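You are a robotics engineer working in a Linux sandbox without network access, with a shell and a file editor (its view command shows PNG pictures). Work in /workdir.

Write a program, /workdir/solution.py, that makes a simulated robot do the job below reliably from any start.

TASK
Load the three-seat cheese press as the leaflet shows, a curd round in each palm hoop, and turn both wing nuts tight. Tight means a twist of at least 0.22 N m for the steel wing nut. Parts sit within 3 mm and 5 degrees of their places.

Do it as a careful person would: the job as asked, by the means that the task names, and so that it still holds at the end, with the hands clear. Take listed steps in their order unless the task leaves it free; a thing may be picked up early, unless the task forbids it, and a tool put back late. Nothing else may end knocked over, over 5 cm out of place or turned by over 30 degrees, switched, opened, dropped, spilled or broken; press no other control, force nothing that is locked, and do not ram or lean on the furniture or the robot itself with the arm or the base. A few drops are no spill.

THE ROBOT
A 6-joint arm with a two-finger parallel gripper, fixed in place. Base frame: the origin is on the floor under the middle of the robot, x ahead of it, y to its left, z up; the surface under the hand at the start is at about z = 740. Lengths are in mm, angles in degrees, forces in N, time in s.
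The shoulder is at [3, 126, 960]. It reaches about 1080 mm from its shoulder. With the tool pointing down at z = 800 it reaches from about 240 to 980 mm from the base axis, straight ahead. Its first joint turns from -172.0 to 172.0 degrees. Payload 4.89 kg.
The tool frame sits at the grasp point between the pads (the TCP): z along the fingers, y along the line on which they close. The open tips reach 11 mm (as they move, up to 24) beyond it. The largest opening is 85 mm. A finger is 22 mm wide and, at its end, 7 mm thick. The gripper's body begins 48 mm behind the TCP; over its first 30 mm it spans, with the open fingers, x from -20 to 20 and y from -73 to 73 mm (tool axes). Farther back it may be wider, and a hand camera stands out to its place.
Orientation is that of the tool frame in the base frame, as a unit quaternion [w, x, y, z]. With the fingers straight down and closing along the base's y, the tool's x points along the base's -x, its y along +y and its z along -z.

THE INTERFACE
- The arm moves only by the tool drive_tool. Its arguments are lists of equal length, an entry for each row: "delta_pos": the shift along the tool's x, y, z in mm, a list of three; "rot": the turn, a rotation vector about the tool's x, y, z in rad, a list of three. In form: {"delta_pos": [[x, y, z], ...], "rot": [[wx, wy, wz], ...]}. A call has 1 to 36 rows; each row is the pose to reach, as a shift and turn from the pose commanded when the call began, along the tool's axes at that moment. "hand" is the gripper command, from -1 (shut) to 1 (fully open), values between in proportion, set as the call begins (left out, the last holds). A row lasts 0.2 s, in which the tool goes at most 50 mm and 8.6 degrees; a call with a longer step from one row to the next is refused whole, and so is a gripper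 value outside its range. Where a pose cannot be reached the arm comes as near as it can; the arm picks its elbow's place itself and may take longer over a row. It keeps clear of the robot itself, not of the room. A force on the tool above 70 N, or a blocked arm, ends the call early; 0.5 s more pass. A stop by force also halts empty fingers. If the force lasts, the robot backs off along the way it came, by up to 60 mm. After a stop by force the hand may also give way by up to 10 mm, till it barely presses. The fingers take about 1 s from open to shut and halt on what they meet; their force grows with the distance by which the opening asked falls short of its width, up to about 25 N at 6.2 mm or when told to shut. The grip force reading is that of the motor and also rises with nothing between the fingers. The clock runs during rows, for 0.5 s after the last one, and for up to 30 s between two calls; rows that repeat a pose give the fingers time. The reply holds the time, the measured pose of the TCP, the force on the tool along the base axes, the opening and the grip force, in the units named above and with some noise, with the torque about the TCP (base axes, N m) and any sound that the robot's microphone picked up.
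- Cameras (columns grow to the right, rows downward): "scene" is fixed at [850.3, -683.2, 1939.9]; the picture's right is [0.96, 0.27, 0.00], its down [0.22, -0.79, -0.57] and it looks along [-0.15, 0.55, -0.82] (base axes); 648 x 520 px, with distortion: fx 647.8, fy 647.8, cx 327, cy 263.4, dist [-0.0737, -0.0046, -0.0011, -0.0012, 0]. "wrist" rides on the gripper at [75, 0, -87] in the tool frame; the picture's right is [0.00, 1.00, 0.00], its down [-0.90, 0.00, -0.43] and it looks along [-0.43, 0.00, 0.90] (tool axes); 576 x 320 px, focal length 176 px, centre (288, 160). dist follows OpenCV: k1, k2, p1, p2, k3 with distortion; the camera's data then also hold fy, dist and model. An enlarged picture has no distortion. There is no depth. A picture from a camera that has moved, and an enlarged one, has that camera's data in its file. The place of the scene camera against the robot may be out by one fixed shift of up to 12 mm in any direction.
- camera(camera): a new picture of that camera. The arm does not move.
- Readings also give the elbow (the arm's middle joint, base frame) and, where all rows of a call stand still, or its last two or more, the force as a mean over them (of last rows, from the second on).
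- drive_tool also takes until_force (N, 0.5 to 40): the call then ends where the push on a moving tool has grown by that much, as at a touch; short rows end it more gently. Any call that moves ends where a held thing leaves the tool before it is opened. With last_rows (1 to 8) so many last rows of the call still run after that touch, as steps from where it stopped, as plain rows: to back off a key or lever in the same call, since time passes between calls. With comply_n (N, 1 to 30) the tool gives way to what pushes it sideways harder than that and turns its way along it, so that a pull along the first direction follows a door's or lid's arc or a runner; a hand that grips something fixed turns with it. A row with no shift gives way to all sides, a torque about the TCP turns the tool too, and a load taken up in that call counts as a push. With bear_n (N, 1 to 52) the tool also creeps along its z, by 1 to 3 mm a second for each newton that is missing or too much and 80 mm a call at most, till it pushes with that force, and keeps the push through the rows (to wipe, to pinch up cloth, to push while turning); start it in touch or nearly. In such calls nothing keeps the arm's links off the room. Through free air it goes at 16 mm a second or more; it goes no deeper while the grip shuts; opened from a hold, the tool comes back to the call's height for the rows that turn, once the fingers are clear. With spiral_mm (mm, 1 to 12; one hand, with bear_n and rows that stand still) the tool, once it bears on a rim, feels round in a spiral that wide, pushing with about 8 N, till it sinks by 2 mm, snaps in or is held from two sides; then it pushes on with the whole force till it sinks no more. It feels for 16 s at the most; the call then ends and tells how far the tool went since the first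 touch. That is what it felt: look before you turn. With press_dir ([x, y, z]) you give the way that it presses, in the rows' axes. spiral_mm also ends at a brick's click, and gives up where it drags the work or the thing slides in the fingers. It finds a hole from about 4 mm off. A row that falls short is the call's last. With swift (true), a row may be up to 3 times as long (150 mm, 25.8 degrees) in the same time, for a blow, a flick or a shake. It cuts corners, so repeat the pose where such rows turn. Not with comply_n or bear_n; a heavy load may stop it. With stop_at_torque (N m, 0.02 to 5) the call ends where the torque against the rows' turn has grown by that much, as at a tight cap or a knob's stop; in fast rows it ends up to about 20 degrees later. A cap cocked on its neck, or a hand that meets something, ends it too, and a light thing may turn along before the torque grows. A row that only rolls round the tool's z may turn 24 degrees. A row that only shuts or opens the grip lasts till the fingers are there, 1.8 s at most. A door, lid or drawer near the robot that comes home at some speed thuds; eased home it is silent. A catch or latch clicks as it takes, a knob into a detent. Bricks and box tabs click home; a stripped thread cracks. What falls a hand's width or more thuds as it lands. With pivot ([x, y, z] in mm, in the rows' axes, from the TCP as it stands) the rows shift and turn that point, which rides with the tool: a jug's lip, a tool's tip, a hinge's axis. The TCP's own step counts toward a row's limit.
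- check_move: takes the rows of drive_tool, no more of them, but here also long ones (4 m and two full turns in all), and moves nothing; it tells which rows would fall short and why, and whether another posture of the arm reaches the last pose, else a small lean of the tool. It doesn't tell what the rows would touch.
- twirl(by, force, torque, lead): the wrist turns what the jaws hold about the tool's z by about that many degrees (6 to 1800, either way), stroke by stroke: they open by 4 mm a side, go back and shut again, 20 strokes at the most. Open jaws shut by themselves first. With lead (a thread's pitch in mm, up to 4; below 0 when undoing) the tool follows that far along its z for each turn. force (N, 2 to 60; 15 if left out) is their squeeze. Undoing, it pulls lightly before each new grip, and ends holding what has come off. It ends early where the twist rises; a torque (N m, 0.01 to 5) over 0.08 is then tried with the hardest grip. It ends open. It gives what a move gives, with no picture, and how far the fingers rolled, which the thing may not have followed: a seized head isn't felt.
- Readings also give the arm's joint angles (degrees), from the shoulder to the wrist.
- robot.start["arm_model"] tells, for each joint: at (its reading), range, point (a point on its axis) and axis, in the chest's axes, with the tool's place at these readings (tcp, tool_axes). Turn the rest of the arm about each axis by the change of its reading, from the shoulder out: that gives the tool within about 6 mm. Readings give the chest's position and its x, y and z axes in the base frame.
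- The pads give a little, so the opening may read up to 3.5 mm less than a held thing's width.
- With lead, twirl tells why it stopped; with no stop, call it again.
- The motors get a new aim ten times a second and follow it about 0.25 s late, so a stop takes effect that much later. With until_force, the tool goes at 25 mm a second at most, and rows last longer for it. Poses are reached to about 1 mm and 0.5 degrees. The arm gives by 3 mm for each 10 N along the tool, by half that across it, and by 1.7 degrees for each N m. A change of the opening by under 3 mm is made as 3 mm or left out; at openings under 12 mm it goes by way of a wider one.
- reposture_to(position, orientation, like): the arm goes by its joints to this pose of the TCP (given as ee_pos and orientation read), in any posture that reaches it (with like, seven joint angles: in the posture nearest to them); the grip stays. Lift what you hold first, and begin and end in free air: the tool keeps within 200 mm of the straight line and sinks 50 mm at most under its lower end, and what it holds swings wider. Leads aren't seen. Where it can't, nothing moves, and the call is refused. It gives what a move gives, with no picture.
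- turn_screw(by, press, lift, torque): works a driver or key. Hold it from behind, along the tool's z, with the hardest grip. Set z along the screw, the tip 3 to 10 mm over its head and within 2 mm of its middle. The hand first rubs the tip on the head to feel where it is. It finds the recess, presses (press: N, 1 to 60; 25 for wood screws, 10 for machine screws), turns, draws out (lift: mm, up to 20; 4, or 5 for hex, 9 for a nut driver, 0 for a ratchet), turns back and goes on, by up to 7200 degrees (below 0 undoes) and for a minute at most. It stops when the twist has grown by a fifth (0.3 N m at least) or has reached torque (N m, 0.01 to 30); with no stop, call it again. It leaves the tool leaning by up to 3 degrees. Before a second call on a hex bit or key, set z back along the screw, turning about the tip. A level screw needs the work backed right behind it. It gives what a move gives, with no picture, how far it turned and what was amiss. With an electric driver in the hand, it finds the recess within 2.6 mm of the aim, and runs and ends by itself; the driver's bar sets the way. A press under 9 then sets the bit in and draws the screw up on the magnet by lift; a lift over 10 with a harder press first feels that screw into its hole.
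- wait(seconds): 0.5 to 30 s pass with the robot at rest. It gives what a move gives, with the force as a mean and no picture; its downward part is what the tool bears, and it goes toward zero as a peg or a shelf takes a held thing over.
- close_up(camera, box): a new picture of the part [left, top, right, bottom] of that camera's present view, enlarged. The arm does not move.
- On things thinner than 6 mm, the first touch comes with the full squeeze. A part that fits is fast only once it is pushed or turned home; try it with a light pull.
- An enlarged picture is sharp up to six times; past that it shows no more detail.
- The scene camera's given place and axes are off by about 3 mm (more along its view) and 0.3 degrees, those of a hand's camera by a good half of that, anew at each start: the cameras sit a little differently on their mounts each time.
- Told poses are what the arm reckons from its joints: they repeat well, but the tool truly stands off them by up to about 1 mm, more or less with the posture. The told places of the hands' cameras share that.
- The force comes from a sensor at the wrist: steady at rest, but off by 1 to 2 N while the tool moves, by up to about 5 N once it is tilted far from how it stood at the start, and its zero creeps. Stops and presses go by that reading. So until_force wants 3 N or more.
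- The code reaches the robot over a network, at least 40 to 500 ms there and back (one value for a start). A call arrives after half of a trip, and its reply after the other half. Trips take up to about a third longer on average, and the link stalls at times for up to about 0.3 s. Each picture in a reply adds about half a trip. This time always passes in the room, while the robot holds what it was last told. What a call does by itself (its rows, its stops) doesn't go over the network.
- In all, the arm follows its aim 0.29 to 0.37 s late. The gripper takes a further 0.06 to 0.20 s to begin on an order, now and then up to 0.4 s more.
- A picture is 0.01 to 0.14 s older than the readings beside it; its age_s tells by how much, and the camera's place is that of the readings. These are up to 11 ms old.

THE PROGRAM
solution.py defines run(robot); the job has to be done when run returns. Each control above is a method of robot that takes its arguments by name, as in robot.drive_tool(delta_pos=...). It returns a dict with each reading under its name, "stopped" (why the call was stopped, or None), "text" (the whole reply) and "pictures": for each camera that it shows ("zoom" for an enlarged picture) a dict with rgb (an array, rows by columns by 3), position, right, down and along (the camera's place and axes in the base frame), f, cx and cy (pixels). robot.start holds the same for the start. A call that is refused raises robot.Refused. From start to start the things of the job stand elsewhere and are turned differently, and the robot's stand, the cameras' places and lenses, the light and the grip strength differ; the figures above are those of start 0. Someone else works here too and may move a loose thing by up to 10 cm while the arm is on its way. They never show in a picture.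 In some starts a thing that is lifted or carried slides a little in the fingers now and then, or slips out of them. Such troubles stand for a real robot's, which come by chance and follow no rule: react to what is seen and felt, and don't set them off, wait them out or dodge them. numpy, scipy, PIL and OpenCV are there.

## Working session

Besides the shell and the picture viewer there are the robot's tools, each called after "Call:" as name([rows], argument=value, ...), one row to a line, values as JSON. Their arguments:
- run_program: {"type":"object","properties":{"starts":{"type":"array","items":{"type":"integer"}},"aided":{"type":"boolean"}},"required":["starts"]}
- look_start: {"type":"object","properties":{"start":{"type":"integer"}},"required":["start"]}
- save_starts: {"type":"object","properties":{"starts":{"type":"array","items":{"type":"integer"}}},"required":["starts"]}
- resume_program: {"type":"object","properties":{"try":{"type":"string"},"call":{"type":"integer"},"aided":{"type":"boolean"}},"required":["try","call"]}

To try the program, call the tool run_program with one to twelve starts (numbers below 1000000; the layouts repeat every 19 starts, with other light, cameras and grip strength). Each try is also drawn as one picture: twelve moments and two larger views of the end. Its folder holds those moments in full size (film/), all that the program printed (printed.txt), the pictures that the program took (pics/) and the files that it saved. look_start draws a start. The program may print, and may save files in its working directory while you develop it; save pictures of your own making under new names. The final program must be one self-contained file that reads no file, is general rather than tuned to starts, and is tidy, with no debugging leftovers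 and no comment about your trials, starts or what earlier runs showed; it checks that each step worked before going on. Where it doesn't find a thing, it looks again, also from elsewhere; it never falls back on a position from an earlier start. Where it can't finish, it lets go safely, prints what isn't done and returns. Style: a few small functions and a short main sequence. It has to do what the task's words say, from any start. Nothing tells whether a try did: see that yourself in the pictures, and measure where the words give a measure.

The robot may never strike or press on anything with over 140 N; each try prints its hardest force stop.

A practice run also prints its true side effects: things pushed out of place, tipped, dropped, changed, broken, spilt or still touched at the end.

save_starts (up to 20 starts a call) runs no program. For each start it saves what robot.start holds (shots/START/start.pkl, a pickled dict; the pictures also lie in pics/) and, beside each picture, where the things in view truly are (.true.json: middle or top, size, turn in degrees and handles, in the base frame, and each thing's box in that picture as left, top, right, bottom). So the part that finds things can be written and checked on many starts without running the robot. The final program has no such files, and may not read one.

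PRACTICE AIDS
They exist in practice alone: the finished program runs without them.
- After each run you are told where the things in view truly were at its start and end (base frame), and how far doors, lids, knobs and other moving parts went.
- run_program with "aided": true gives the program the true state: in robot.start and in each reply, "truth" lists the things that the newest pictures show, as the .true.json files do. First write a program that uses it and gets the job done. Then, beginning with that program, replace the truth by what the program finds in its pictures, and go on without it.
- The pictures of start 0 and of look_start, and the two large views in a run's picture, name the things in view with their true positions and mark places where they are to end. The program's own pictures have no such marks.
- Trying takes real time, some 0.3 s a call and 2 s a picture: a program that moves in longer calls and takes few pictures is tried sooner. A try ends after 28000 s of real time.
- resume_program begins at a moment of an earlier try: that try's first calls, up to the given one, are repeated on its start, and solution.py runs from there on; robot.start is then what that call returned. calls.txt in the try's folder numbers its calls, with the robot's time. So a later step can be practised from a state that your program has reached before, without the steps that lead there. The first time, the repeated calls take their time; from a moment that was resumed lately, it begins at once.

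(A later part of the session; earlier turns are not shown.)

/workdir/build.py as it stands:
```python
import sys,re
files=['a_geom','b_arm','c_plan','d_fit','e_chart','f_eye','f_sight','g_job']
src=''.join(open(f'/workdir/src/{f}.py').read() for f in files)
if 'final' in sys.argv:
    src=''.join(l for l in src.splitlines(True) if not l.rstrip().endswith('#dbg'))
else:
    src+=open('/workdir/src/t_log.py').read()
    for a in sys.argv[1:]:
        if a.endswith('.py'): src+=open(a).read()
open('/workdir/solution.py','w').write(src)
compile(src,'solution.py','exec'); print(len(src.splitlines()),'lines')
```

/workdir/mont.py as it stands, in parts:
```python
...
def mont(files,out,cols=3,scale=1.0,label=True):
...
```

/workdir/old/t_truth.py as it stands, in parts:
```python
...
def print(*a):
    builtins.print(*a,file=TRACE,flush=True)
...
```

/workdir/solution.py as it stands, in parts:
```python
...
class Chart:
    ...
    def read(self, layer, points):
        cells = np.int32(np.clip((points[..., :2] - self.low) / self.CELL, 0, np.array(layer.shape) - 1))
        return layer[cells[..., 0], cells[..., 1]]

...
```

View /workdir/tmp/m.png

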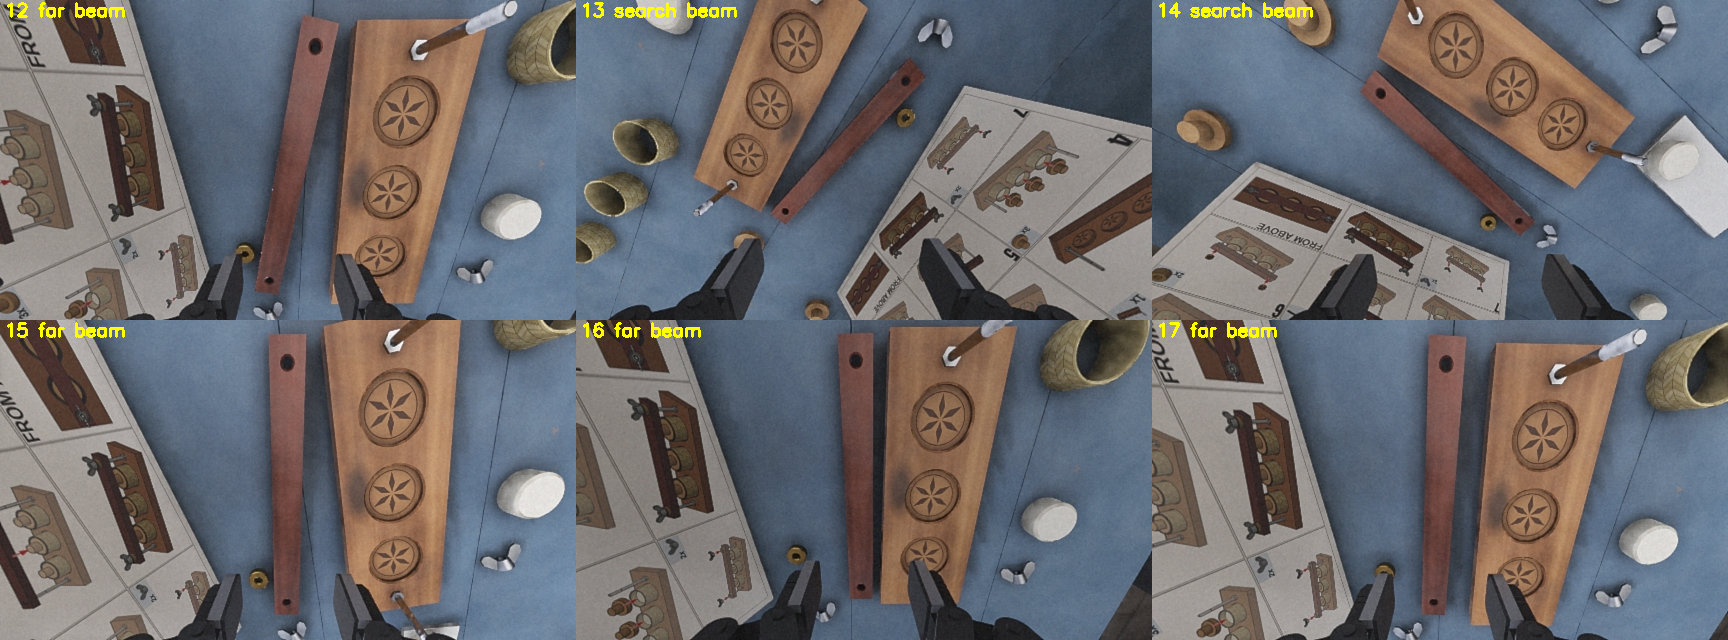

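```bash
cd /workdir && python build.py final && wc -l solution.py && awk 'length>120' solution.py | wc -l && grep -n 'dbg\|say(\|trace(\|TAG\|truth\|keep(\|dump\|open(' solution.py; python -m pyflakes solution.py 2>&1 | head; python - <<E
import ast,re
src=open('solution.py').read(); t=ast.parse(src)
names=[n.name for n in ast.walk(t) if isinstance(n,(ast.FunctionDef,ast.ClassDef))]
names+=[x.id for n in t.body if isinstance(n,ast.Assign) for tg in n.targets for x in ast.walk(tg) if isinstance(x,ast.Name)]
for n in names:
    if len(re.findall(r'\b'+n+r'\b',src))<2: print('unused',n)
print(max((n.end_lineno-n.lineno+1,n.name) for n in ast.walk(t) if isinstance(n,ast.FunctionDef)))
E
cp solution.py old/final_v12.py; tail -25 solution.py
```

```text
1525 lines
1525 solution.py
0
523:    def trace(self, name, pose, reach, marks=True):
625:        traces = [view.trace(name, frame @ nudge(values) @ local, reach, marks) for view in views]
641:        traces = [view.trace('bed', seen, reach, reach <= 2) for view, seen in zip(views, poses)]
python3.13: No module named pyflakes
(29, 'outline')
                snug.insert(0, slot)
            if len(snug) == len(slots):
                break
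        else:
            raise Trouble('a nut does not run down its stud')
        for slot in snug:
            if not any(self.stroke(slot, self.twist) for _ in range(5)):
                raise Trouble('a nut does not come tight')


def run(robot):
    bench = Bench(Arm(robot))
    press = Press(bench)
    try:
        bench.survey()
        for slot in SLOTS:
            press.load(slot)
        press.tighten(SLOTS[-2:])
        bench.arm.rise()
        print('The press is loaded and both nuts are tight.')
    except (Trouble, Mishap) as trouble:
        undone = [slot.name for slot in SLOTS if slot not in press.filled] + ['tightening']
        print(f'Stopped: {trouble}. Not done:', ', '.join(undone))
        with suppress(Trouble):
            press.hand.recover()
```

Call:
run_program(starts=[300,301,302,303,304,305,306,307,308,309,310,311])

```text
start 300: the program ran to its end; ended at 1102 s after 477 calls; force stops 0; side effects: none; picture: runs/043_start300/film.png
truly, at the start (base frame, mm): three-seat press bed middle [558.0, 299.0, 805.0], turned -44.0 degrees; plaited palm hoop middle [701.0, -89.0, 762.0], turned 124.0 degrees; fresh curd round middle [355.0, 432.0, 765.0], turned 65.0 degrees; beech follower middle [773.0, 179.0, 758.0], turned -128.0 degrees; plaited palm hoop middle [567.0, 112.0, 762.0], turned 81.0 degrees; fresh curd round middle [348.0, 721.0, 755.0], turned -170.0 degrees; beech follower middle [827.0, 120.0, 758.0], turned -58.0 degrees; plaited palm hoop middle [631.0, 20.0, 762.0], turned 42.0 degrees; fresh curd round middle [431.0, 213.0, 755.0], turned 26.0 degrees; beech follower middle [965.0, 260.0, 758.0], turned 138.0 degrees; dark press beam middle [628.0, 363.0, 750.0], turned -46.0 degrees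; brass collar middle [469.0, 646.0, 746.0], turned -15.0 degrees; brass collar middle [615.0, 480.0, 746.0], turned 18.0 degrees; steel wing nut middle [523.0, 527.0, 747.0], turned 69.0 degrees; steel wing nut middle [378.0, 278.0, 747.0], turned 65.0 degrees
truly, at the end (base frame, mm): three-seat press bed middle [560.0, 301.0, 805.0], turned -43.0 degrees; plaited palm hoop middle [501.0, 355.0, 783.0], turned 112.0 degrees; beech follower middle [619.0, 246.0, 809.0], turned -172.0 degrees; plaited palm hoop middle [619.0, 246.0, 783.0], turned 43.0 degrees; beech follower middle [560.0, 301.0, 809.0], turned -101.0 degrees; plaited palm hoop middle [560.0, 301.0, 783.0], turned 17.0 degrees; beech follower middle [501.0, 356.0, 809.0], turned 95.0 degrees; dark press beam middle [560.0, 301.0, 837.0], turned -43.0 degrees; brass collar middle [465.0, 390.0, 853.0], turned -104.0 degrees; brass collar middle [654.0, 212.0, 853.0], turned -55.0 degrees; steel wing nut middle [465.0, 390.0, 871.0], turned 133.0 degrees; steel wing nut middle [654.0, 211.0, 871.0], turned 151.0 degrees; press leaflet middle [817.0, 515.0, 873.0], turned -37.0 degrees
Trying again: the fingers met something beside a curd
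The press is loaded and both nuts are tight.

start 301: the program ran to its end; ended at 1269 s after 557 calls; force stops 0; side effects: none; picture: runs/043_start301/film.png
truly, at the start (base frame, mm): three-seat press bed middle [368.0, -383.0, 805.0], turned 0.0 degrees; plaited palm hoop middle [499.0, -212.0, 762.0], turned 177.0 degrees; fresh curd round middle [363.0, -214.0, 755.0], turned 166.0 degrees; beech follower middle [554.0, -509.0, 758.0], turned 152.0 degrees; plaited palm hoop middle [443.0, -581.0, 762.0], turned -158.0 degrees; fresh curd round middle [594.0, 94.0, 755.0], turned -38.0 degrees; beech follower middle [418.0, -724.0, 758.0], turned 158.0 degrees; plaited palm hoop middle [570.0, -775.0, 762.0], turned -120.0 degrees; fresh curd round middle [656.0, -85.0, 755.0], turned 149.0 degrees; beech follower middle [695.0, -707.0, 758.0], turned -110.0 degrees; dark press beam middle [605.0, -300.0, 750.0], turned -90.0 degrees; brass collar middle [726.0, -36.0, 746.0], turned 119.0 degrees; brass collar middle [469.0, 153.0, 746.0], turned -175.0 degrees; steel wing nut middle [663.0, -200.0, 747.0], turned -122.0 degrees; steel wing nut middle [291.0, -37.0, 747.0], turned -146.0 degrees; white draining board middle [485.0, 0.0, 745.0], turned -90.0 degrees
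truly, at the end (base frame, mm): three-seat press bed middle [368.0, -381.0, 805.0], turned 0.0 degrees; plaited palm hoop middle [287.0, -382.0, 783.0], turned -138.0 degrees; beech follower middle [287.0, -382.0, 809.0], turned -148.0 degrees; plaited palm hoop middle [368.0, -381.0, 783.0], turned -97.0 degrees; beech follower middle [368.0, -382.0, 809.0], turned -127.0 degrees; plaited palm hoop middle [447.0, -382.0, 783.0], turned -61.0 degrees; beech follower middle [446.0, -382.0, 809.0], turned -50.0 degrees; dark press beam middle [367.0, -381.0, 837.0], turned -179.0 degrees; brass collar middle [238.0, -383.0, 853.0], turned 136.0 degrees; brass collar middle [498.0, -380.0, 852.0], turned 9.0 degrees; steel wing nut middle [238.0, -382.0, 871.0], turned 122.0 degrees; steel wing nut middle [498.0, -381.0, 871.0], turned -110.0 degrees; press leaflet middle [867.0, -298.0, 873.0], turned -80.0 degrees; white draining board middle [485.0, 0.0, 745.0], turned -90.0 degrees
Trying again: a part has slipped
Trying again: a part has slipped
Trying again: a part has slipped
Trying again: a part has slipped
The press is loaded and both nuts are tight.

start 302: the program ran to its end; ended at 1009 s after 441 calls; force stops 0; side effects: none; picture: runs/043_start302/film.png
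truly, at the start (base frame, mm): three-seat press bed middle [503.0, -201.0, 805.0], turned -96.0 degrees; plaited palm hoop middle [539.0, -413.0, 762.0], turned -97.0 degrees; fresh curd round middle [388.0, 128.0, 755.0], turned 97.0 degrees; beech follower middle [307.0, -341.0, 758.0], turned 59.0 degrees; plaited palm hoop middle [655.0, -537.0, 762.0], turned -93.0 degrees; fresh curd round middle [603.0, 0.0, 755.0], turned 91.0 degrees; beech follower middle [255.0, -468.0, 758.0], turned 167.0 degrees; plaited palm hoop middle [447.0, -549.0, 762.0], turned -29.0 degrees; fresh curd round middle [437.0, 291.0, 755.0], turned -136.0 degrees; beech follower middle [349.0, -195.0, 758.0], turned 17.0 degrees; dark press beam middle [653.0, -239.0, 750.0], turned 100.0 degrees; brass collar middle [603.0, 73.0, 746.0], turned 2.0 degrees; brass collar middle [618.0, 130.0, 746.0], turned 135.0 degrees; steel wing nut middle [694.0, 44.0, 747.0], turned -98.0 degrees; steel wing nut middle [654.0, 226.0, 747.0], turned -39.0 degrees; press leaflet middle [857.0, -274.0, 873.0], turned -81.0 degrees
truly, at the end (base frame, mm): three-seat press bed middle [504.0, -202.0, 805.0], turned -95.0 degrees; plaited palm hoop middle [496.0, -281.0, 783.0], turned -161.0 degrees; beech follower middle [504.0, -201.0, 809.0], turned 38.0 degrees; plaited palm hoop middle [512.0, -122.0, 783.0], turned -127.0 degrees; beech follower middle [512.0, -123.0, 809.0], turned 161.0 degrees; plaited palm hoop middle [504.0, -202.0, 783.0], turned -49.0 degrees; beech follower middle [497.0, -281.0, 809.0], turned -18.0 degrees; dark press beam middle [504.0, -202.0, 837.0], turned 85.0 degrees; brass collar middle [491.0, -331.0, 853.0], turned -79.0 degrees; brass collar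 middle [517.0, -72.0, 853.0], turned 40.0 degrees; steel wing nut middle [492.0, -331.0, 871.0], turned 76.0 degrees; steel wing nut middle [516.0, -72.0, 872.0], turned -60.0 degrees; press leaflet middle [857.0, -274.0, 873.0], turned -81.0 degrees
The press is loaded and both nuts are tight.

start 303: the program ran to its end; ended at 1176 s after 505 calls; force stops 0; side effects: none; picture: runs/043_start303/film.png
truly, at the start (base frame, mm): three-seat press bed middle [250.0, 437.0, 805.0], turned 19.0 degrees; plaited palm hoop middle [348.0, 697.0, 762.0], turned -14.0 degrees; fresh curd round middle [-6.0, 324.0, 755.0], turned -152.0 degrees; beech follower middle [520.0, 517.0, 758.0], turned -1.0 degrees; plaited palm hoop middle [598.0, 650.0, 762.0], turned 2.0 degrees; fresh curd round middle [2.0, 579.0, 755.0], turned 119.0 degrees; beech follower middle [498.0, 642.0, 758.0], turned 124.0 degrees; plaited palm hoop middle [564.0, 343.0, 762.0], turned -142.0 degrees; fresh curd round middle [-228.0, 671.0, 755.0], turned -99.0 degrees; beech follower middle [614.0, 524.0, 758.0], turned 169.0 degrees; dark press beam middle [224.0, 602.0, 750.0], turned 1.0 degrees; brass collar middle [-244.0, 473.0, 746.0], turned -102.0 degrees; brass collar middle [57.0, 695.0, 746.0], turned -117.0 degrees; steel wing nut middle [-96.0, 296.0, 747.0], turned -22.0 degrees; steel wing nut middle [-109.0, 617.0, 747.0], turned 12.0 degrees; white draining board middle [-100.0, 485.0, 745.0], turned 0.0 degrees
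truly, at the end (base frame, mm): three-seat press bed middle [249.0, 436.0, 805.0], turned 19.0 degrees; plaited palm hoop middle [174.0, 411.0, 783.0], turned -55.0 degrees; beech follower middle [173.0, 411.0, 809.0], turned -13.0 degrees; plaited palm hoop middle [325.0, 462.0, 783.0], turned -11.0 degrees; beech follower middle [250.0, 436.0, 809.0], turned 98.0 degrees; plaited palm hoop middle [249.0, 437.0, 783.0], turned -137.0 degrees; beech follower middle [325.0, 462.0, 809.0], turned 157.0 degrees; dark press beam middle [250.0, 436.0, 837.0], turned 19.0 degrees; brass collar middle [372.0, 478.0, 852.0], turned -115.0 degrees; brass collar middle [127.0, 394.0, 853.0], turned -173.0 degrees; steel wing nut middle [372.0, 478.0, 871.0], turned 11.0 degrees; steel wing nut middle [126.0, 394.0, 871.0], turned -25.0 degrees; white draining board middle [-100.0, 485.0, 745.0], turned 0.0 degrees
Trying again: the fingers missed a nut
Trying again: the fingers missed a nut
The press is loaded and both nuts are tight.

start 304: the program ran to its end; ended at 1036 s after 434 calls; force stops 0; side effects: none; picture: runs/043_start304/film.png
truly, at the start (base frame, mm): three-seat press bed middle [564.0, 65.0, 805.0], turned -155.0 degrees; plaited palm hoop middle [720.0, 293.0, 762.0], turned 138.0 degrees; fresh curd round middle [264.0, 280.0, 755.0], turned 142.0 degrees; beech follower middle [912.0, -205.0, 758.0], turned 68.0 degrees; plaited palm hoop middle [853.0, 167.0, 762.0], turned -34.0 degrees; fresh curd round middle [535.0, 536.0, 755.0], turned -145.0 degrees; beech follower middle [827.0, -118.0, 758.0], turned 99.0 degrees; plaited palm hoop middle [775.0, 50.0, 762.0], turned 120.0 degrees; fresh curd round middle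 [405.0, 143.0, 755.0], turned 108.0 degrees; beech follower middle [972.0, -44.0, 758.0], turned -36.0 degrees; dark press beam middle [669.0, 253.0, 750.0], turned -45.0 degrees; brass collar middle [541.0, 286.0, 746.0], turned -31.0 degrees; brass collar middle [517.0, 220.0, 746.0], turned 95.0 degrees; steel wing nut middle [209.0, 465.0, 747.0], turned 142.0 degrees; steel wing nut middle [498.0, 417.0, 747.0], turned -166.0 degrees
truly, at the end (base frame, mm): three-seat press bed middle [563.0, 66.0, 805.0], turned -154.0 degrees; plaited palm hoop middle [563.0, 67.0, 783.0], turned 147.0 degrees; beech follower middle [564.0, 66.0, 809.0], turned 108.0 degrees; plaited palm hoop middle [635.0, 100.0, 783.0], turned -7.0 degrees; beech follower middle [492.0, 31.0, 809.0], turned 140.0 degrees; plaited palm hoop middle [491.0, 31.0, 783.0], turned 145.0 degrees; beech follower middle [634.0, 101.0, 809.0], turned -11.0 degrees; dark press beam middle [563.0, 65.0, 837.0], turned 25.0 degrees; brass collar middle [681.0, 122.0, 853.0], turned -21.0 degrees; brass collar middle [445.0, 9.0, 853.0], turned 103.0 degrees; steel wing nut middle [680.0, 123.0, 871.0], turned -46.0 degrees; steel wing nut middle [446.0, 10.0, 871.0], turned -10.0 degrees; white draining board middle [378.0, 378.0, 745.0], turned -45.0 degrees
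The press is loaded and both nuts are tight.

start 305: the program ran to its end; ended at 1234 s after 484 calls; force stops 0; side effects: none; picture: runs/043_start305/film.png
truly, at the start (base frame, mm): three-seat press bed middle [568.0, 294.0, 805.0], turned -49.0 degrees; plaited palm hoop middle [688.0, 51.0, 762.0], turned -93.0 degrees; fresh curd round middle [428.0, 668.0, 755.0], turned -20.0 degrees; beech follower middle [909.0, -88.0, 758.0], turned 126.0 degrees; plaited palm hoop middle [956.0, 100.0, 762.0], turned 16.0 degrees; fresh curd round middle [243.0, 544.0, 761.0], turned -54.0 degrees; beech follower middle [785.0, 267.0, 758.0], turned 53.0 degrees; plaited palm hoop middle [615.0, -23.0, 762.0], turned 13.0 degrees; fresh curd round middle [525.0, 606.0, 755.0], turned -17.0 degrees; beech follower middle [870.0, 220.0, 758.0], turned -159.0 degrees; dark press beam middle [651.0, 430.0, 750.0], turned 127.0 degrees; brass collar middle [407.0, 591.0, 746.0], turned 177.0 degrees; brass collar middle [167.0, 409.0, 746.0], turned -120.0 degrees; steel wing nut middle [306.0, 665.0, 747.0], turned 103.0 degrees; steel wing nut middle [391.0, 300.0, 747.0], turned 18.0 degrees
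truly, at the end (base frame, mm): three-seat press bed middle [569.0, 294.0, 805.0], turned -49.0 degrees; plaited palm hoop middle [621.0, 235.0, 783.0], turned -140.0 degrees; beech follower middle [516.0, 354.0, 809.0], turned -87.0 degrees; plaited palm hoop middle [515.0, 355.0, 783.0], turned -32.0 degrees; beech follower middle [622.0, 234.0, 809.0], turned 5.0 degrees; plaited palm hoop middle [568.0, 294.0, 783.0], turned -19.0 degrees; beech follower middle [568.0, 294.0, 809.0], turned 152.0 degrees; dark press beam middle [568.0, 295.0, 837.0], turned 131.0 degrees; brass collar middle [654.0, 197.0, 852.0], turned 83.0 degrees; brass collar middle [483.0, 391.0, 853.0], turned 132.0 degrees; steel wing nut middle [483.0, 392.0, 871.0], turned 127.0 degrees; steel wing nut middle [654.0, 196.0, 871.0], turned 150.0 degrees; white draining board middle [351.0, 480.0, 745.0], turned -48.0 degrees; press leaflet middle [882.0, 453.0, 873.0], turned -39.0 degrees
Trying again: the fingers met something beside a curd
The press is loaded and both nuts are tight.

start 306: the program ran to its end; ended at 1300 s after 512 calls; force stops 0; side effects: none; picture: runs/043_start306/film.png
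truly, at the start (base frame, mm): three-seat press bed middle [570.0, 205.0, 805.0], turned -44.0 degrees; plaited palm hoop middle [780.0, 47.0, 762.0], turned -110.0 degrees; fresh curd round middle [211.0, 379.0, 755.0], turned -24.0 degrees; beech follower middle [451.0, 94.0, 758.0], turned 82.0 degrees; plaited palm hoop middle [965.0, -118.0, 762.0], turned 112.0 degrees; fresh curd round middle [362.0, 386.0, 765.0], turned 7.0 degrees; beech follower middle [591.0, 19.0, 758.0], turned -71.0 degrees; plaited palm hoop middle [919.0, -15.0, 762.0], turned 83.0 degrees; fresh curd round middle [647.0, 396.0, 755.0], turned 88.0 degrees; beech follower middle [670.0, -84.0, 758.0], turned -108.0 degrees; dark press beam middle [795.0, 211.0, 750.0], turned 143.0 degrees; brass collar middle [501.0, 421.0, 746.0], turned -48.0 degrees; brass collar middle [438.0, 518.0, 746.0], turned 89.0 degrees; steel wing nut middle [574.0, 345.0, 747.0], turned 94.0 degrees; steel wing nut middle [379.0, 615.0, 747.0], turned 82.0 degrees; white draining board middle [351.0, 426.0, 745.0], turned -60.0 degrees
truly, at the end (base frame, mm): three-seat press bed middle [570.0, 205.0, 805.0], turned -43.0 degrees; plaited palm hoop middle [628.0, 150.0, 783.0], turned -152.0 degrees; beech follower middle [629.0, 150.0, 809.0], turned 56.0 degrees; plaited palm hoop middle [511.0, 259.0, 783.0], turned 98.0 degrees; beech follower middle [571.0, 204.0, 809.0], turned -103.0 degrees; plaited palm hoop middle [570.0, 204.0, 783.0], turned 53.0 degrees; beech follower middle [511.0, 259.0, 809.0], turned -121.0 degrees; dark press beam middle [570.0, 205.0, 837.0], turned 137.0 degrees; brass collar middle [665.0, 116.0, 853.0], turned -126.0 degrees; steel wing nut middle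 [664.0, 116.0, 871.0], turned -143.0 degrees; press leaflet middle [807.0, 476.0, 873.0], turned -47.0 degrees
Trying again: a part has slipped
Trying again: a part has slipped
Trying again: a part has slipped
The press is loaded and both nuts are tight.

start 307: the program ran to its end; ended at 1116 s after 470 calls; force stops 0; side effects: none; picture: runs/043_start307/film.png
truly, at the start (base frame, mm): three-seat press bed middle [597.0, 182.0, 805.0], turned -45.0 degrees; plaited palm hoop middle [511.0, 47.0, 762.0], turned -97.0 degrees; fresh curd round middle [481.0, 422.0, 755.0], turned 82.0 degrees; beech follower middle [844.0, 54.0, 758.0], turned -160.0 degrees; plaited palm hoop middle [925.0, -6.0, 762.0], turned 131.0 degrees; fresh curd round middle [359.0, 234.0, 755.0], turned -174.0 degrees; beech follower middle [806.0, -123.0, 758.0], turned 30.0 degrees; plaited palm hoop middle [1013.0, -111.0, 762.0], turned 149.0 degrees; fresh curd round middle [391.0, 333.0, 765.0], turned 165.0 degrees; beech follower middle [618.0, -23.0, 758.0], turned -161.0 degrees; dark press beam middle [697.0, 242.0, 750.0], turned -41.0 degrees; brass collar middle [404.0, 185.0, 746.0], turned 49.0 degrees; brass collar middle [748.0, 280.0, 746.0], turned 153.0 degrees; steel wing nut middle [400.0, 511.0, 747.0], turned 102.0 degrees; steel wing nut middle [211.0, 367.0, 747.0], turned 3.0 degrees
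truly, at the end (base frame, mm): three-seat press bed middle [595.0, 180.0, 805.0], turned -45.0 degrees; plaited palm hoop middle [652.0, 124.0, 783.0], turned -140.0 degrees; plaited palm hoop middle [595.0, 180.0, 783.0], turned 103.0 degrees; beech follower middle [539.0, 236.0, 809.0], turned 15.0 degrees; plaited palm hoop middle [539.0, 236.0, 783.0], turned 107.0 degrees; beech follower middle [652.0, 124.0, 809.0], turned 169.0 degrees; dark press beam middle [595.0, 180.0, 837.0], turned -44.0 degrees; brass collar middle [503.0, 271.0, 853.0], turned 2.0 degrees; brass collar middle [688.0, 89.0, 853.0], turned 73.0 degrees; steel wing nut middle [688.0, 89.0, 871.0], turned -177.0 degrees; steel wing nut middle [503.0, 272.0, 871.0], turned 154.0 degrees; press leaflet middle [907.0, 330.0, 873.0], turned -40.0 degrees
Trying again: the fingers missed a collar
The press is loaded and both nuts are tight.

start 308: the program ran to its end; ended at 1133 s after 464 calls; force stops 0; side effects: none; picture: runs/043_start308/film.png
truly, at the start (base frame, mm): three-seat press bed middle [502.0, 292.0, 805.0], turned -46.0 degrees; plaited palm hoop middle [830.0, 208.0, 762.0], turned -114.0 degrees; fresh curd round middle [340.0, 438.0, 761.0], turned -2.0 degrees; beech follower middle [681.0, -55.0, 758.0], turned 120.0 degrees; plaited palm hoop middle [959.0, 121.0, 762.0], turned -18.0 degrees; fresh curd round middle [141.0, 614.0, 755.0], turned 162.0 degrees; beech follower middle [675.0, 157.0, 758.0], turned -28.0 degrees; plaited palm hoop middle [480.0, 69.0, 762.0], turned 105.0 degrees; fresh curd round middle [384.0, 237.0, 755.0], turned 162.0 degrees; beech follower middle [621.0, 66.0, 758.0], turned 166.0 degrees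; dark press beam middle [578.0, 397.0, 750.0], turned -50.0 degrees; brass collar middle [277.0, 613.0, 746.0], turned 158.0 degrees; brass collar middle [252.0, 670.0, 746.0], turned 158.0 degrees; steel wing nut middle [365.0, 534.0, 747.0], turned -47.0 degrees; steel wing nut middle [343.0, 669.0, 747.0], turned 172.0 degrees
truly, at the end (base frame, mm): three-seat press bed middle [504.0, 294.0, 805.0], turned -47.0 degrees; plaited palm hoop middle [503.0, 294.0, 783.0], turned -176.0 degrees; beech follower middle [449.0, 353.0, 809.0], turned 88.0 degrees; plaited palm hoop middle [449.0, 352.0, 783.0], turned -64.0 degrees; beech follower middle [559.0, 236.0, 809.0], turned -74.0 degrees; plaited palm hoop middle [558.0, 235.0, 783.0], turned 58.0 degrees; beech follower middle [504.0, 295.0, 809.0], turned 134.0 degrees; dark press beam middle [504.0, 294.0, 837.0], turned -47.0 degrees; brass collar middle [593.0, 200.0, 853.0], turned -129.0 degrees; brass collar middle [415.0, 390.0, 853.0], turned -15.0 degrees; steel wing nut middle [593.0, 199.0, 871.0], turned -144.0 degrees; steel wing nut middle [415.0, 389.0, 871.0], turned -76.0 degrees; press leaflet middle [736.0, 549.0, 873.0], turned -40.0 degrees
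Trying again: the fingers missed a hoop
Trying again: a part has slipped
The press is loaded and both nuts are tight.

start 309: the program ran to its end; ended at 1135 s after 519 calls; force stops 0; side effects: none; picture: runs/043_start309/film.png
truly, at the start (base frame, mm): three-seat press bed middle [376.0, -288.0, 805.0], turned -172.0 degrees; plaited palm hoop middle [587.0, -595.0, 762.0], turned 3.0 degrees; fresh curd round middle [603.0, 207.0, 755.0], turned -162.0 degrees; beech follower middle [459.0, -413.0, 758.0], turned -17.0 degrees; plaited palm hoop middle [609.0, -472.0, 762.0], turned -149.0 degrees; fresh curd round middle [320.0, -164.0, 755.0], turned -77.0 degrees; beech follower middle [773.0, -542.0, 758.0], turned 179.0 degrees; plaited palm hoop middle [489.0, -670.0, 762.0], turned 75.0 degrees; fresh curd round middle [377.0, 103.0, 755.0], turned 139.0 degrees; beech follower middle [381.0, -582.0, 758.0], turned 135.0 degrees; dark press beam middle [593.0, -237.0, 750.0], turned -99.0 degrees; brass collar middle [589.0, 55.0, 746.0], turned 83.0 degrees; brass collar middle [690.0, 145.0, 746.0], turned -158.0 degrees; steel wing nut middle [414.0, -122.0, 747.0], turned 91.0 degrees; steel wing nut middle [505.0, -164.0, 747.0], turned -74.0 degrees
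truly, at the end (base frame, mm): three-seat press bed middle [376.0, -288.0, 805.0], turned -171.0 degrees; plaited palm hoop middle [376.0, -287.0, 783.0], turned 68.0 degrees; beech follower middle [298.0, -300.0, 809.0], turned 52.0 degrees; plaited palm hoop middle [298.0, -300.0, 783.0], turned -97.0 degrees; beech follower middle [455.0, -275.0, 809.0], turned -143.0 degrees; plaited palm hoop middle [455.0, -276.0, 783.0], turned 174.0 degrees; beech follower middle [376.0, -287.0, 809.0], turned -141.0 degrees; dark press beam middle [377.0, -288.0, 837.0], turned -171.0 degrees; brass collar middle [505.0, -267.0, 853.0], turned -149.0 degrees; steel wing nut middle [504.0, -268.0, 871.0], turned 48.0 degrees; press leaflet middle [832.0, -186.0, 873.0], turned -85.0 degrees; white draining board middle [485.0, 50.0, 745.0], turned -90.0 degrees
Trying again: a part has slipped
Trying again: a part has slipped
Trying again: a part has slipped
The press is loaded and both nuts are tight.

start 310: the program ran to its end; ended at 1084 s after 451 calls; force stops 0; side effects: none; picture: runs/043_start310/film.png
truly, at the start (base frame, mm): three-seat press bed middle [393.0, -240.0, 805.0], turned -149.0 degrees; plaited palm hoop middle [712.0, -429.0, 762.0], turned 139.0 degrees; fresh curd round middle [312.0, 95.0, 755.0], turned -28.0 degrees; beech follower middle [587.0, -520.0, 758.0], turned -153.0 degrees; plaited palm hoop middle [407.0, -464.0, 762.0], turned -135.0 degrees; fresh curd round middle [643.0, 31.0, 765.0], turned 39.0 degrees; beech follower middle [485.0, -563.0, 758.0], turned -1.0 degrees; plaited palm hoop middle [580.0, -603.0, 762.0], turned 5.0 degrees; fresh curd round middle [682.0, -204.0, 755.0],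 turned -93.0 degrees; beech follower middle [565.0, -411.0, 758.0], turned -85.0 degrees; dark press beam middle [610.0, -189.0, 750.0], turned -92.0 degrees; brass collar middle [399.0, 96.0, 746.0], turned 143.0 degrees; brass collar middle [542.0, -58.0, 746.0], turned -105.0 degrees; steel wing nut middle [541.0, 319.0, 747.0], turned -153.0 degrees; steel wing nut middle [431.0, -47.0, 747.0], turned -117.0 degrees; white draining board middle [583.0, 98.0, 745.0], turned -60.0 degrees
truly, at the end (base frame, mm): three-seat press bed middle [393.0, -240.0, 805.0], turned -149.0 degrees; plaited palm hoop middle [392.0, -239.0, 783.0], turned -145.0 degrees; beech follower middle [461.0, -198.0, 809.0], turned -62.0 degrees; plaited palm hoop middle [324.0, -281.0, 783.0], turned -42.0 degrees; beech follower middle [393.0, -239.0, 809.0], turned -76.0 degrees; plaited palm hoop middle [460.0, -198.0, 783.0], turned 98.0 degrees; beech follower middle [324.0, -281.0, 809.0], turned 171.0 degrees; dark press beam middle [393.0, -240.0, 837.0], turned -149.0 degrees; brass collar middle [504.0, -173.0, 853.0], turned 174.0 degrees; brass collar middle [281.0, -307.0, 853.0], turned -45.0 degrees; steel wing nut middle [281.0, -307.0, 871.0], turned -91.0 degrees; steel wing nut middle [504.0, -173.0, 872.0], turned -54.0 degrees; press leaflet middle [827.0, -143.0, 873.0], turned -90.0 degrees; white draining board middle [583.0, 98.0, 745.0], turned -60.0 degrees
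The press is loaded and both nuts are tight.

start 311: the program ran to its end; ended at 1121 s after 511 calls; force stops 0; side effects: none; picture: runs/043_start311/film.png
truly, at the start (base frame, mm): three-seat press bed middle [514.0, -328.0, 805.0], turned -89.0 degrees; plaited palm hoop middle [325.0, -369.0, 762.0], turned 128.0 degrees; fresh curd round middle [493.0, -30.0, 765.0], turned -149.0 degrees; beech follower middle [361.0, -699.0, 758.0], turned 66.0 degrees; plaited palm hoop middle [636.0, -592.0, 762.0], turned 151.0 degrees; fresh curd round middle [691.0, -95.0, 755.0], turned -6.0 degrees; beech follower middle [565.0, -832.0, 758.0], turned -178.0 degrees; plaited palm hoop middle [532.0, -604.0, 762.0], turned 146.0 degrees; fresh curd round middle [293.0, -42.0, 755.0], turned -94.0 degrees; beech follower middle [583.0, -746.0, 758.0], turned -137.0 degrees; dark press beam middle [660.0, -363.0, 750.0], turned -82.0 degrees; brass collar middle [407.0, -340.0, 746.0], turned 80.0 degrees; brass collar middle [360.0, -94.0, 746.0], turned 161.0 degrees; steel wing nut middle [357.0, -28.0, 747.0], turned -82.0 degrees; steel wing nut middle [608.0, -16.0, 747.0], turned 135.0 degrees
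truly, at the end (base frame, mm): three-seat press bed middle [513.0, -328.0, 805.0], turned -89.0 degrees; plaited palm hoop middle [515.0, -408.0, 783.0], turned 113.0 degrees; beech follower middle [514.0, -409.0, 809.0], turned 51.0 degrees; plaited palm hoop middle [512.0, -249.0, 783.0], turned 114.0 degrees; beech follower middle [511.0, -249.0, 809.0], turned 153.0 degrees; plaited palm hoop middle [514.0, -329.0, 783.0], turned 117.0 degrees; beech follower middle [514.0, -329.0, 809.0], turned -166.0 degrees; dark press beam middle [514.0, -329.0, 837.0], turned -89.0 degrees; brass collar middle [516.0, -459.0, 853.0], turned 51.0 degrees; brass collar middle [511.0, -199.0, 853.0], turned 116.0 degrees; steel wing nut middle [511.0, -198.0, 871.0], turned 51.0 degrees; steel wing nut middle [516.0, -458.0, 871.0], turned -24.0 degrees; press leaflet middle [829.0, -370.0, 873.0], turned -91.0 degrees
Trying again: the fingers missed a follower
The press is loaded and both nuts are tight.
```

```bash
cd /workdir && cmp solution.py old/final_v12.py && echo same && ls runs/043_start306 runs/043_start306/film && ls runs/043_start306/pics | tail -6 && cat runs/043_start306/printed.txt | tail; cat mont.py
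```

```text
same
runs/043_start306:
calls.txt
film
film.png
pics
printed.txt
solution.py

runs/043_start306/film:
00_0s.png
01_43s.png
02_92s.png
03_145s.png
04_234s.png
05_337s.png
06_423s.png
07_586s.png
08_806s.png
09_1000s.png
10_1172s.png
11_1300s.png
467_zoom.json
467_zoom.png
475_zoom.json
475_zoom.png
548_zoom.json
548_zoom.png
Trying again: a part has slipped
Trying again: a part has slipped
Trying again: a part has slipped
The press is loaded and both nuts are tight.
import sys,cv2,numpy as np
def mont(files,out,cols=3,scale=1.0,label=True):
    ims=[cv2.imread(f) if isinstance(f,str) else f for f in files]
    H=max(i.shape[0] for i in ims);W=max(i.shape[1] for i in ims)
    rows=(len(ims)+cols-1)//cols
    M=np.zeros((rows*H,cols*W,3),np.uint8)
    for k,i in enumerate(ims):
        i=i.copy()
        if label and isinstance(files[k],str): cv2.putText(i,files[k].split('/')[-1][:-4],(4,14),0,0.5,(0,255,255),1)
        M[k//cols*H:k//cols*H+i.shape[0],k%cols*W:k%cols*W+i.shape[1]]=i
    if scale!=1: M=cv2.resize(M,None,fx=scale,fy=scale,interpolation=cv2.INTER_AREA if scale<1 else cv2.INTER_CUBIC)
    cv2.imwrite(out,M)
if __name__=='__main__':
    mont(sys.argv[4:],sys.argv[1],int(sys.argv[2]),float(sys.argv[3]))
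```

View /workdir/runs/043_start306/film.png

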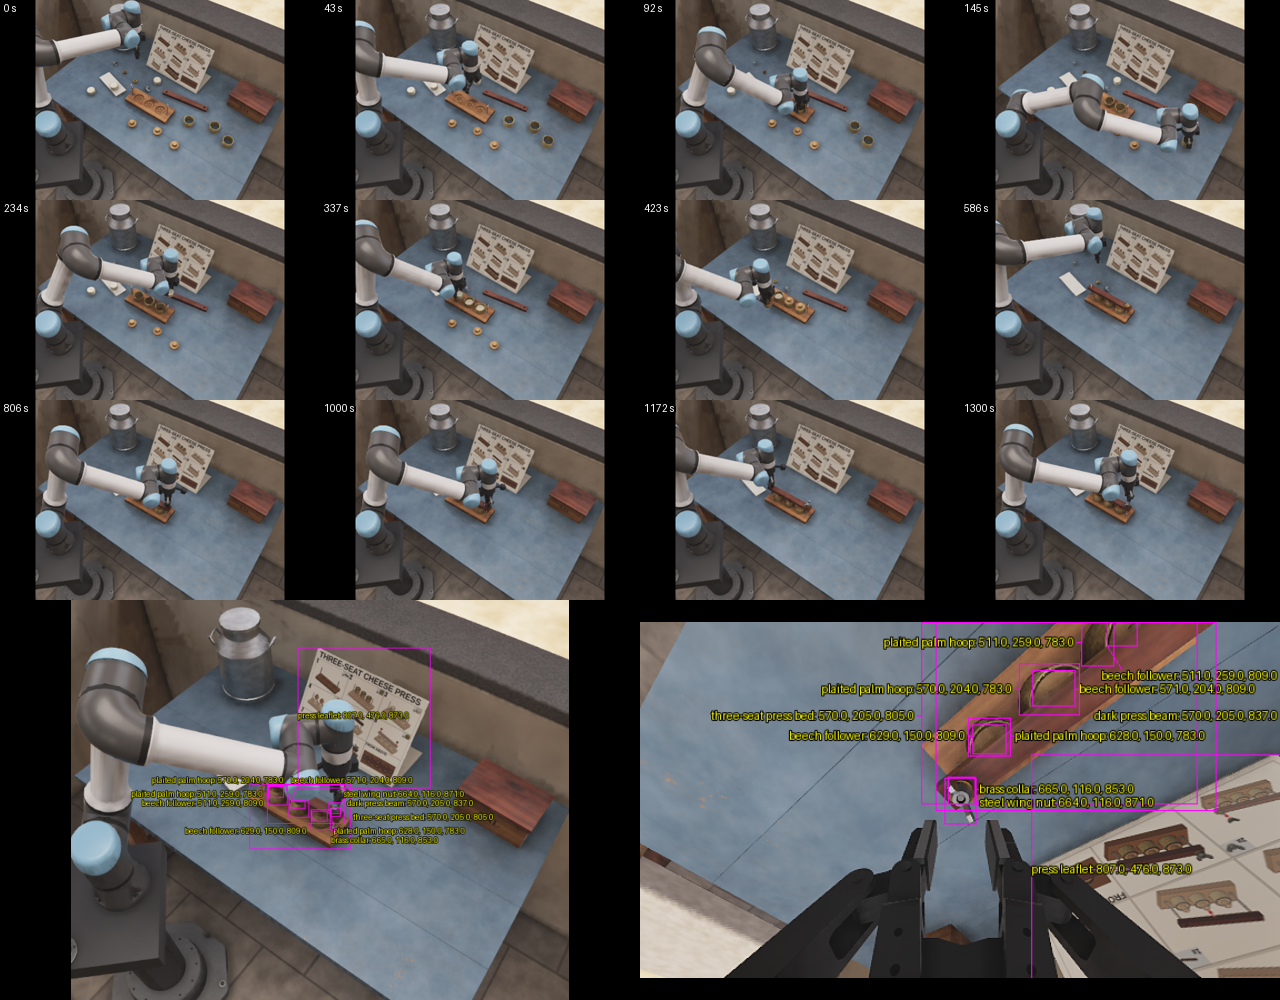

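```bash
cd /workdir && cat > lastpics.py <<E
import sys,glob,cv2
from mont import mont
ims=[]
for d in sorted(glob.glob('runs/'+sys.argv[1]+'_start*')):
    fs=sorted(glob.glob(d+'/pics/*_zoom.png'))
    for f in fs[-2:]:
        im=cv2.imread(f); cv2.putText(im,d[-3:]+' '+f.split('/')[-1][:3],(4,30),0,1.0,(0,255,255),2); ims.append(im)
mont(ims,'tmp/m.png',6,0.5)
E
python lastpics.py 043; ls runs/043_start306/pics/*.png | wc -l; grep -c close_up runs/043_start306/calls.txt; tail -45 runs/043_start306/calls.txt | tr '\n' ';'
```

```text
110
108
468 1232.3 s drive_tool;469 1233.7 s drive_tool;470 1235.0 s drive_tool;471 1236.4 s drive_tool;472 1237.8 s drive_tool;473 1239.2 s drive_tool;474 1240.6 s drive_tool;475 1242.0 s drive_tool;476 1243.4 s drive_tool;477 1244.8 s drive_tool;478 1246.2 s drive_tool;479 1247.5 s drive_tool;480 1248.9 s drive_tool;481 1250.3 s drive_tool;482 1251.8 s drive_tool;483 1253.1 s drive_tool;484 1254.5 s drive_tool;485 1255.9 s drive_tool;486 1257.3 s drive_tool;487 1258.7 s drive_tool;488 1260.1 s drive_tool;489 1261.5 s drive_tool;490 1262.9 s drive_tool;491 1265.1 s drive_tool;492 1266.5 s drive_tool;493 1270.1 s drive_tool;494 1270.4 s close_up;495 1272.1 s drive_tool;496 1276.7 s drive_tool;497 1278.7 s drive_tool;498 1280.1 s drive_tool;499 1281.4 s drive_tool;500 1282.8 s drive_tool;501 1284.2 s drive_tool;502 1285.6 s drive_tool;503 1287.0 s drive_tool;504 1288.4 s drive_tool;505 1289.8 s drive_tool;506 1291.2 s drive_tool;507 1292.6 s drive_tool;508 1293.9 s drive_tool;509 1295.3 s drive_tool;510 1297.5 s drive_tool;511 1298.9 s drive_tool;512 1300.1 s drive_tool;
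```

View /workdir/tmp/m.png

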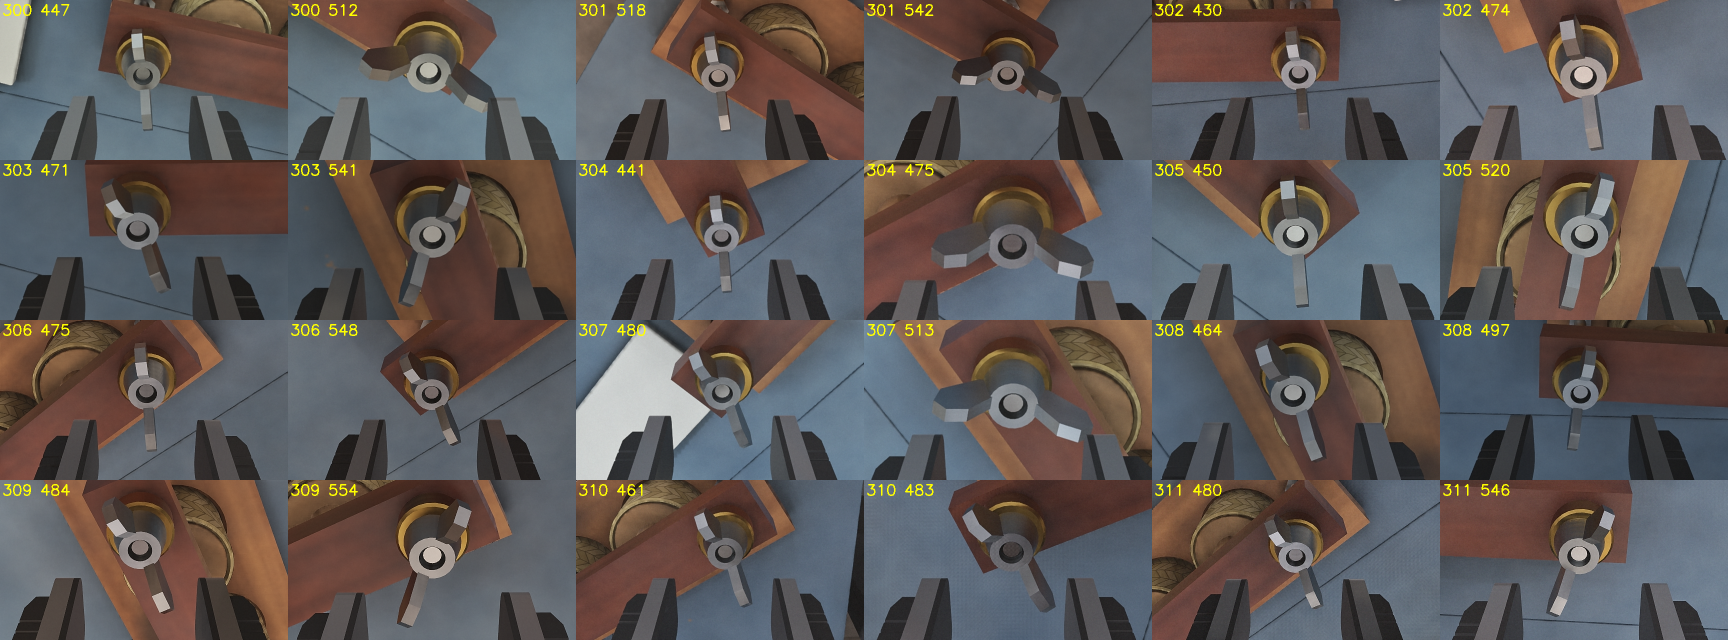

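```bash
cd /workdir && cat > seq.py <<E
import sys,glob,cv2
from mont import mont
d,a,b=sys.argv[1],int(sys.argv[2]),int(sys.argv[3])
fs=sorted(glob.glob('runs/'+d+'/pics/*_zoom.png'))[a:b]
ims=[]
for k,f in enumerate(fs,a):
    im=cv2.imread(f); cv2.putText(im,f'{k} '+f.split('/')[-1][:3],(4,30),0,1.0,(0,255,255),2); ims.append(im)
mont(ims,sys.argv[4] if len(sys.argv)>4 else 'tmp/m.png',6,0.5)
E
python seq.py 043_start300 24 48 tmp/m.png; python seq.py 043_start305 24 48 tmp/m2.png
```

```text
(no output)
```

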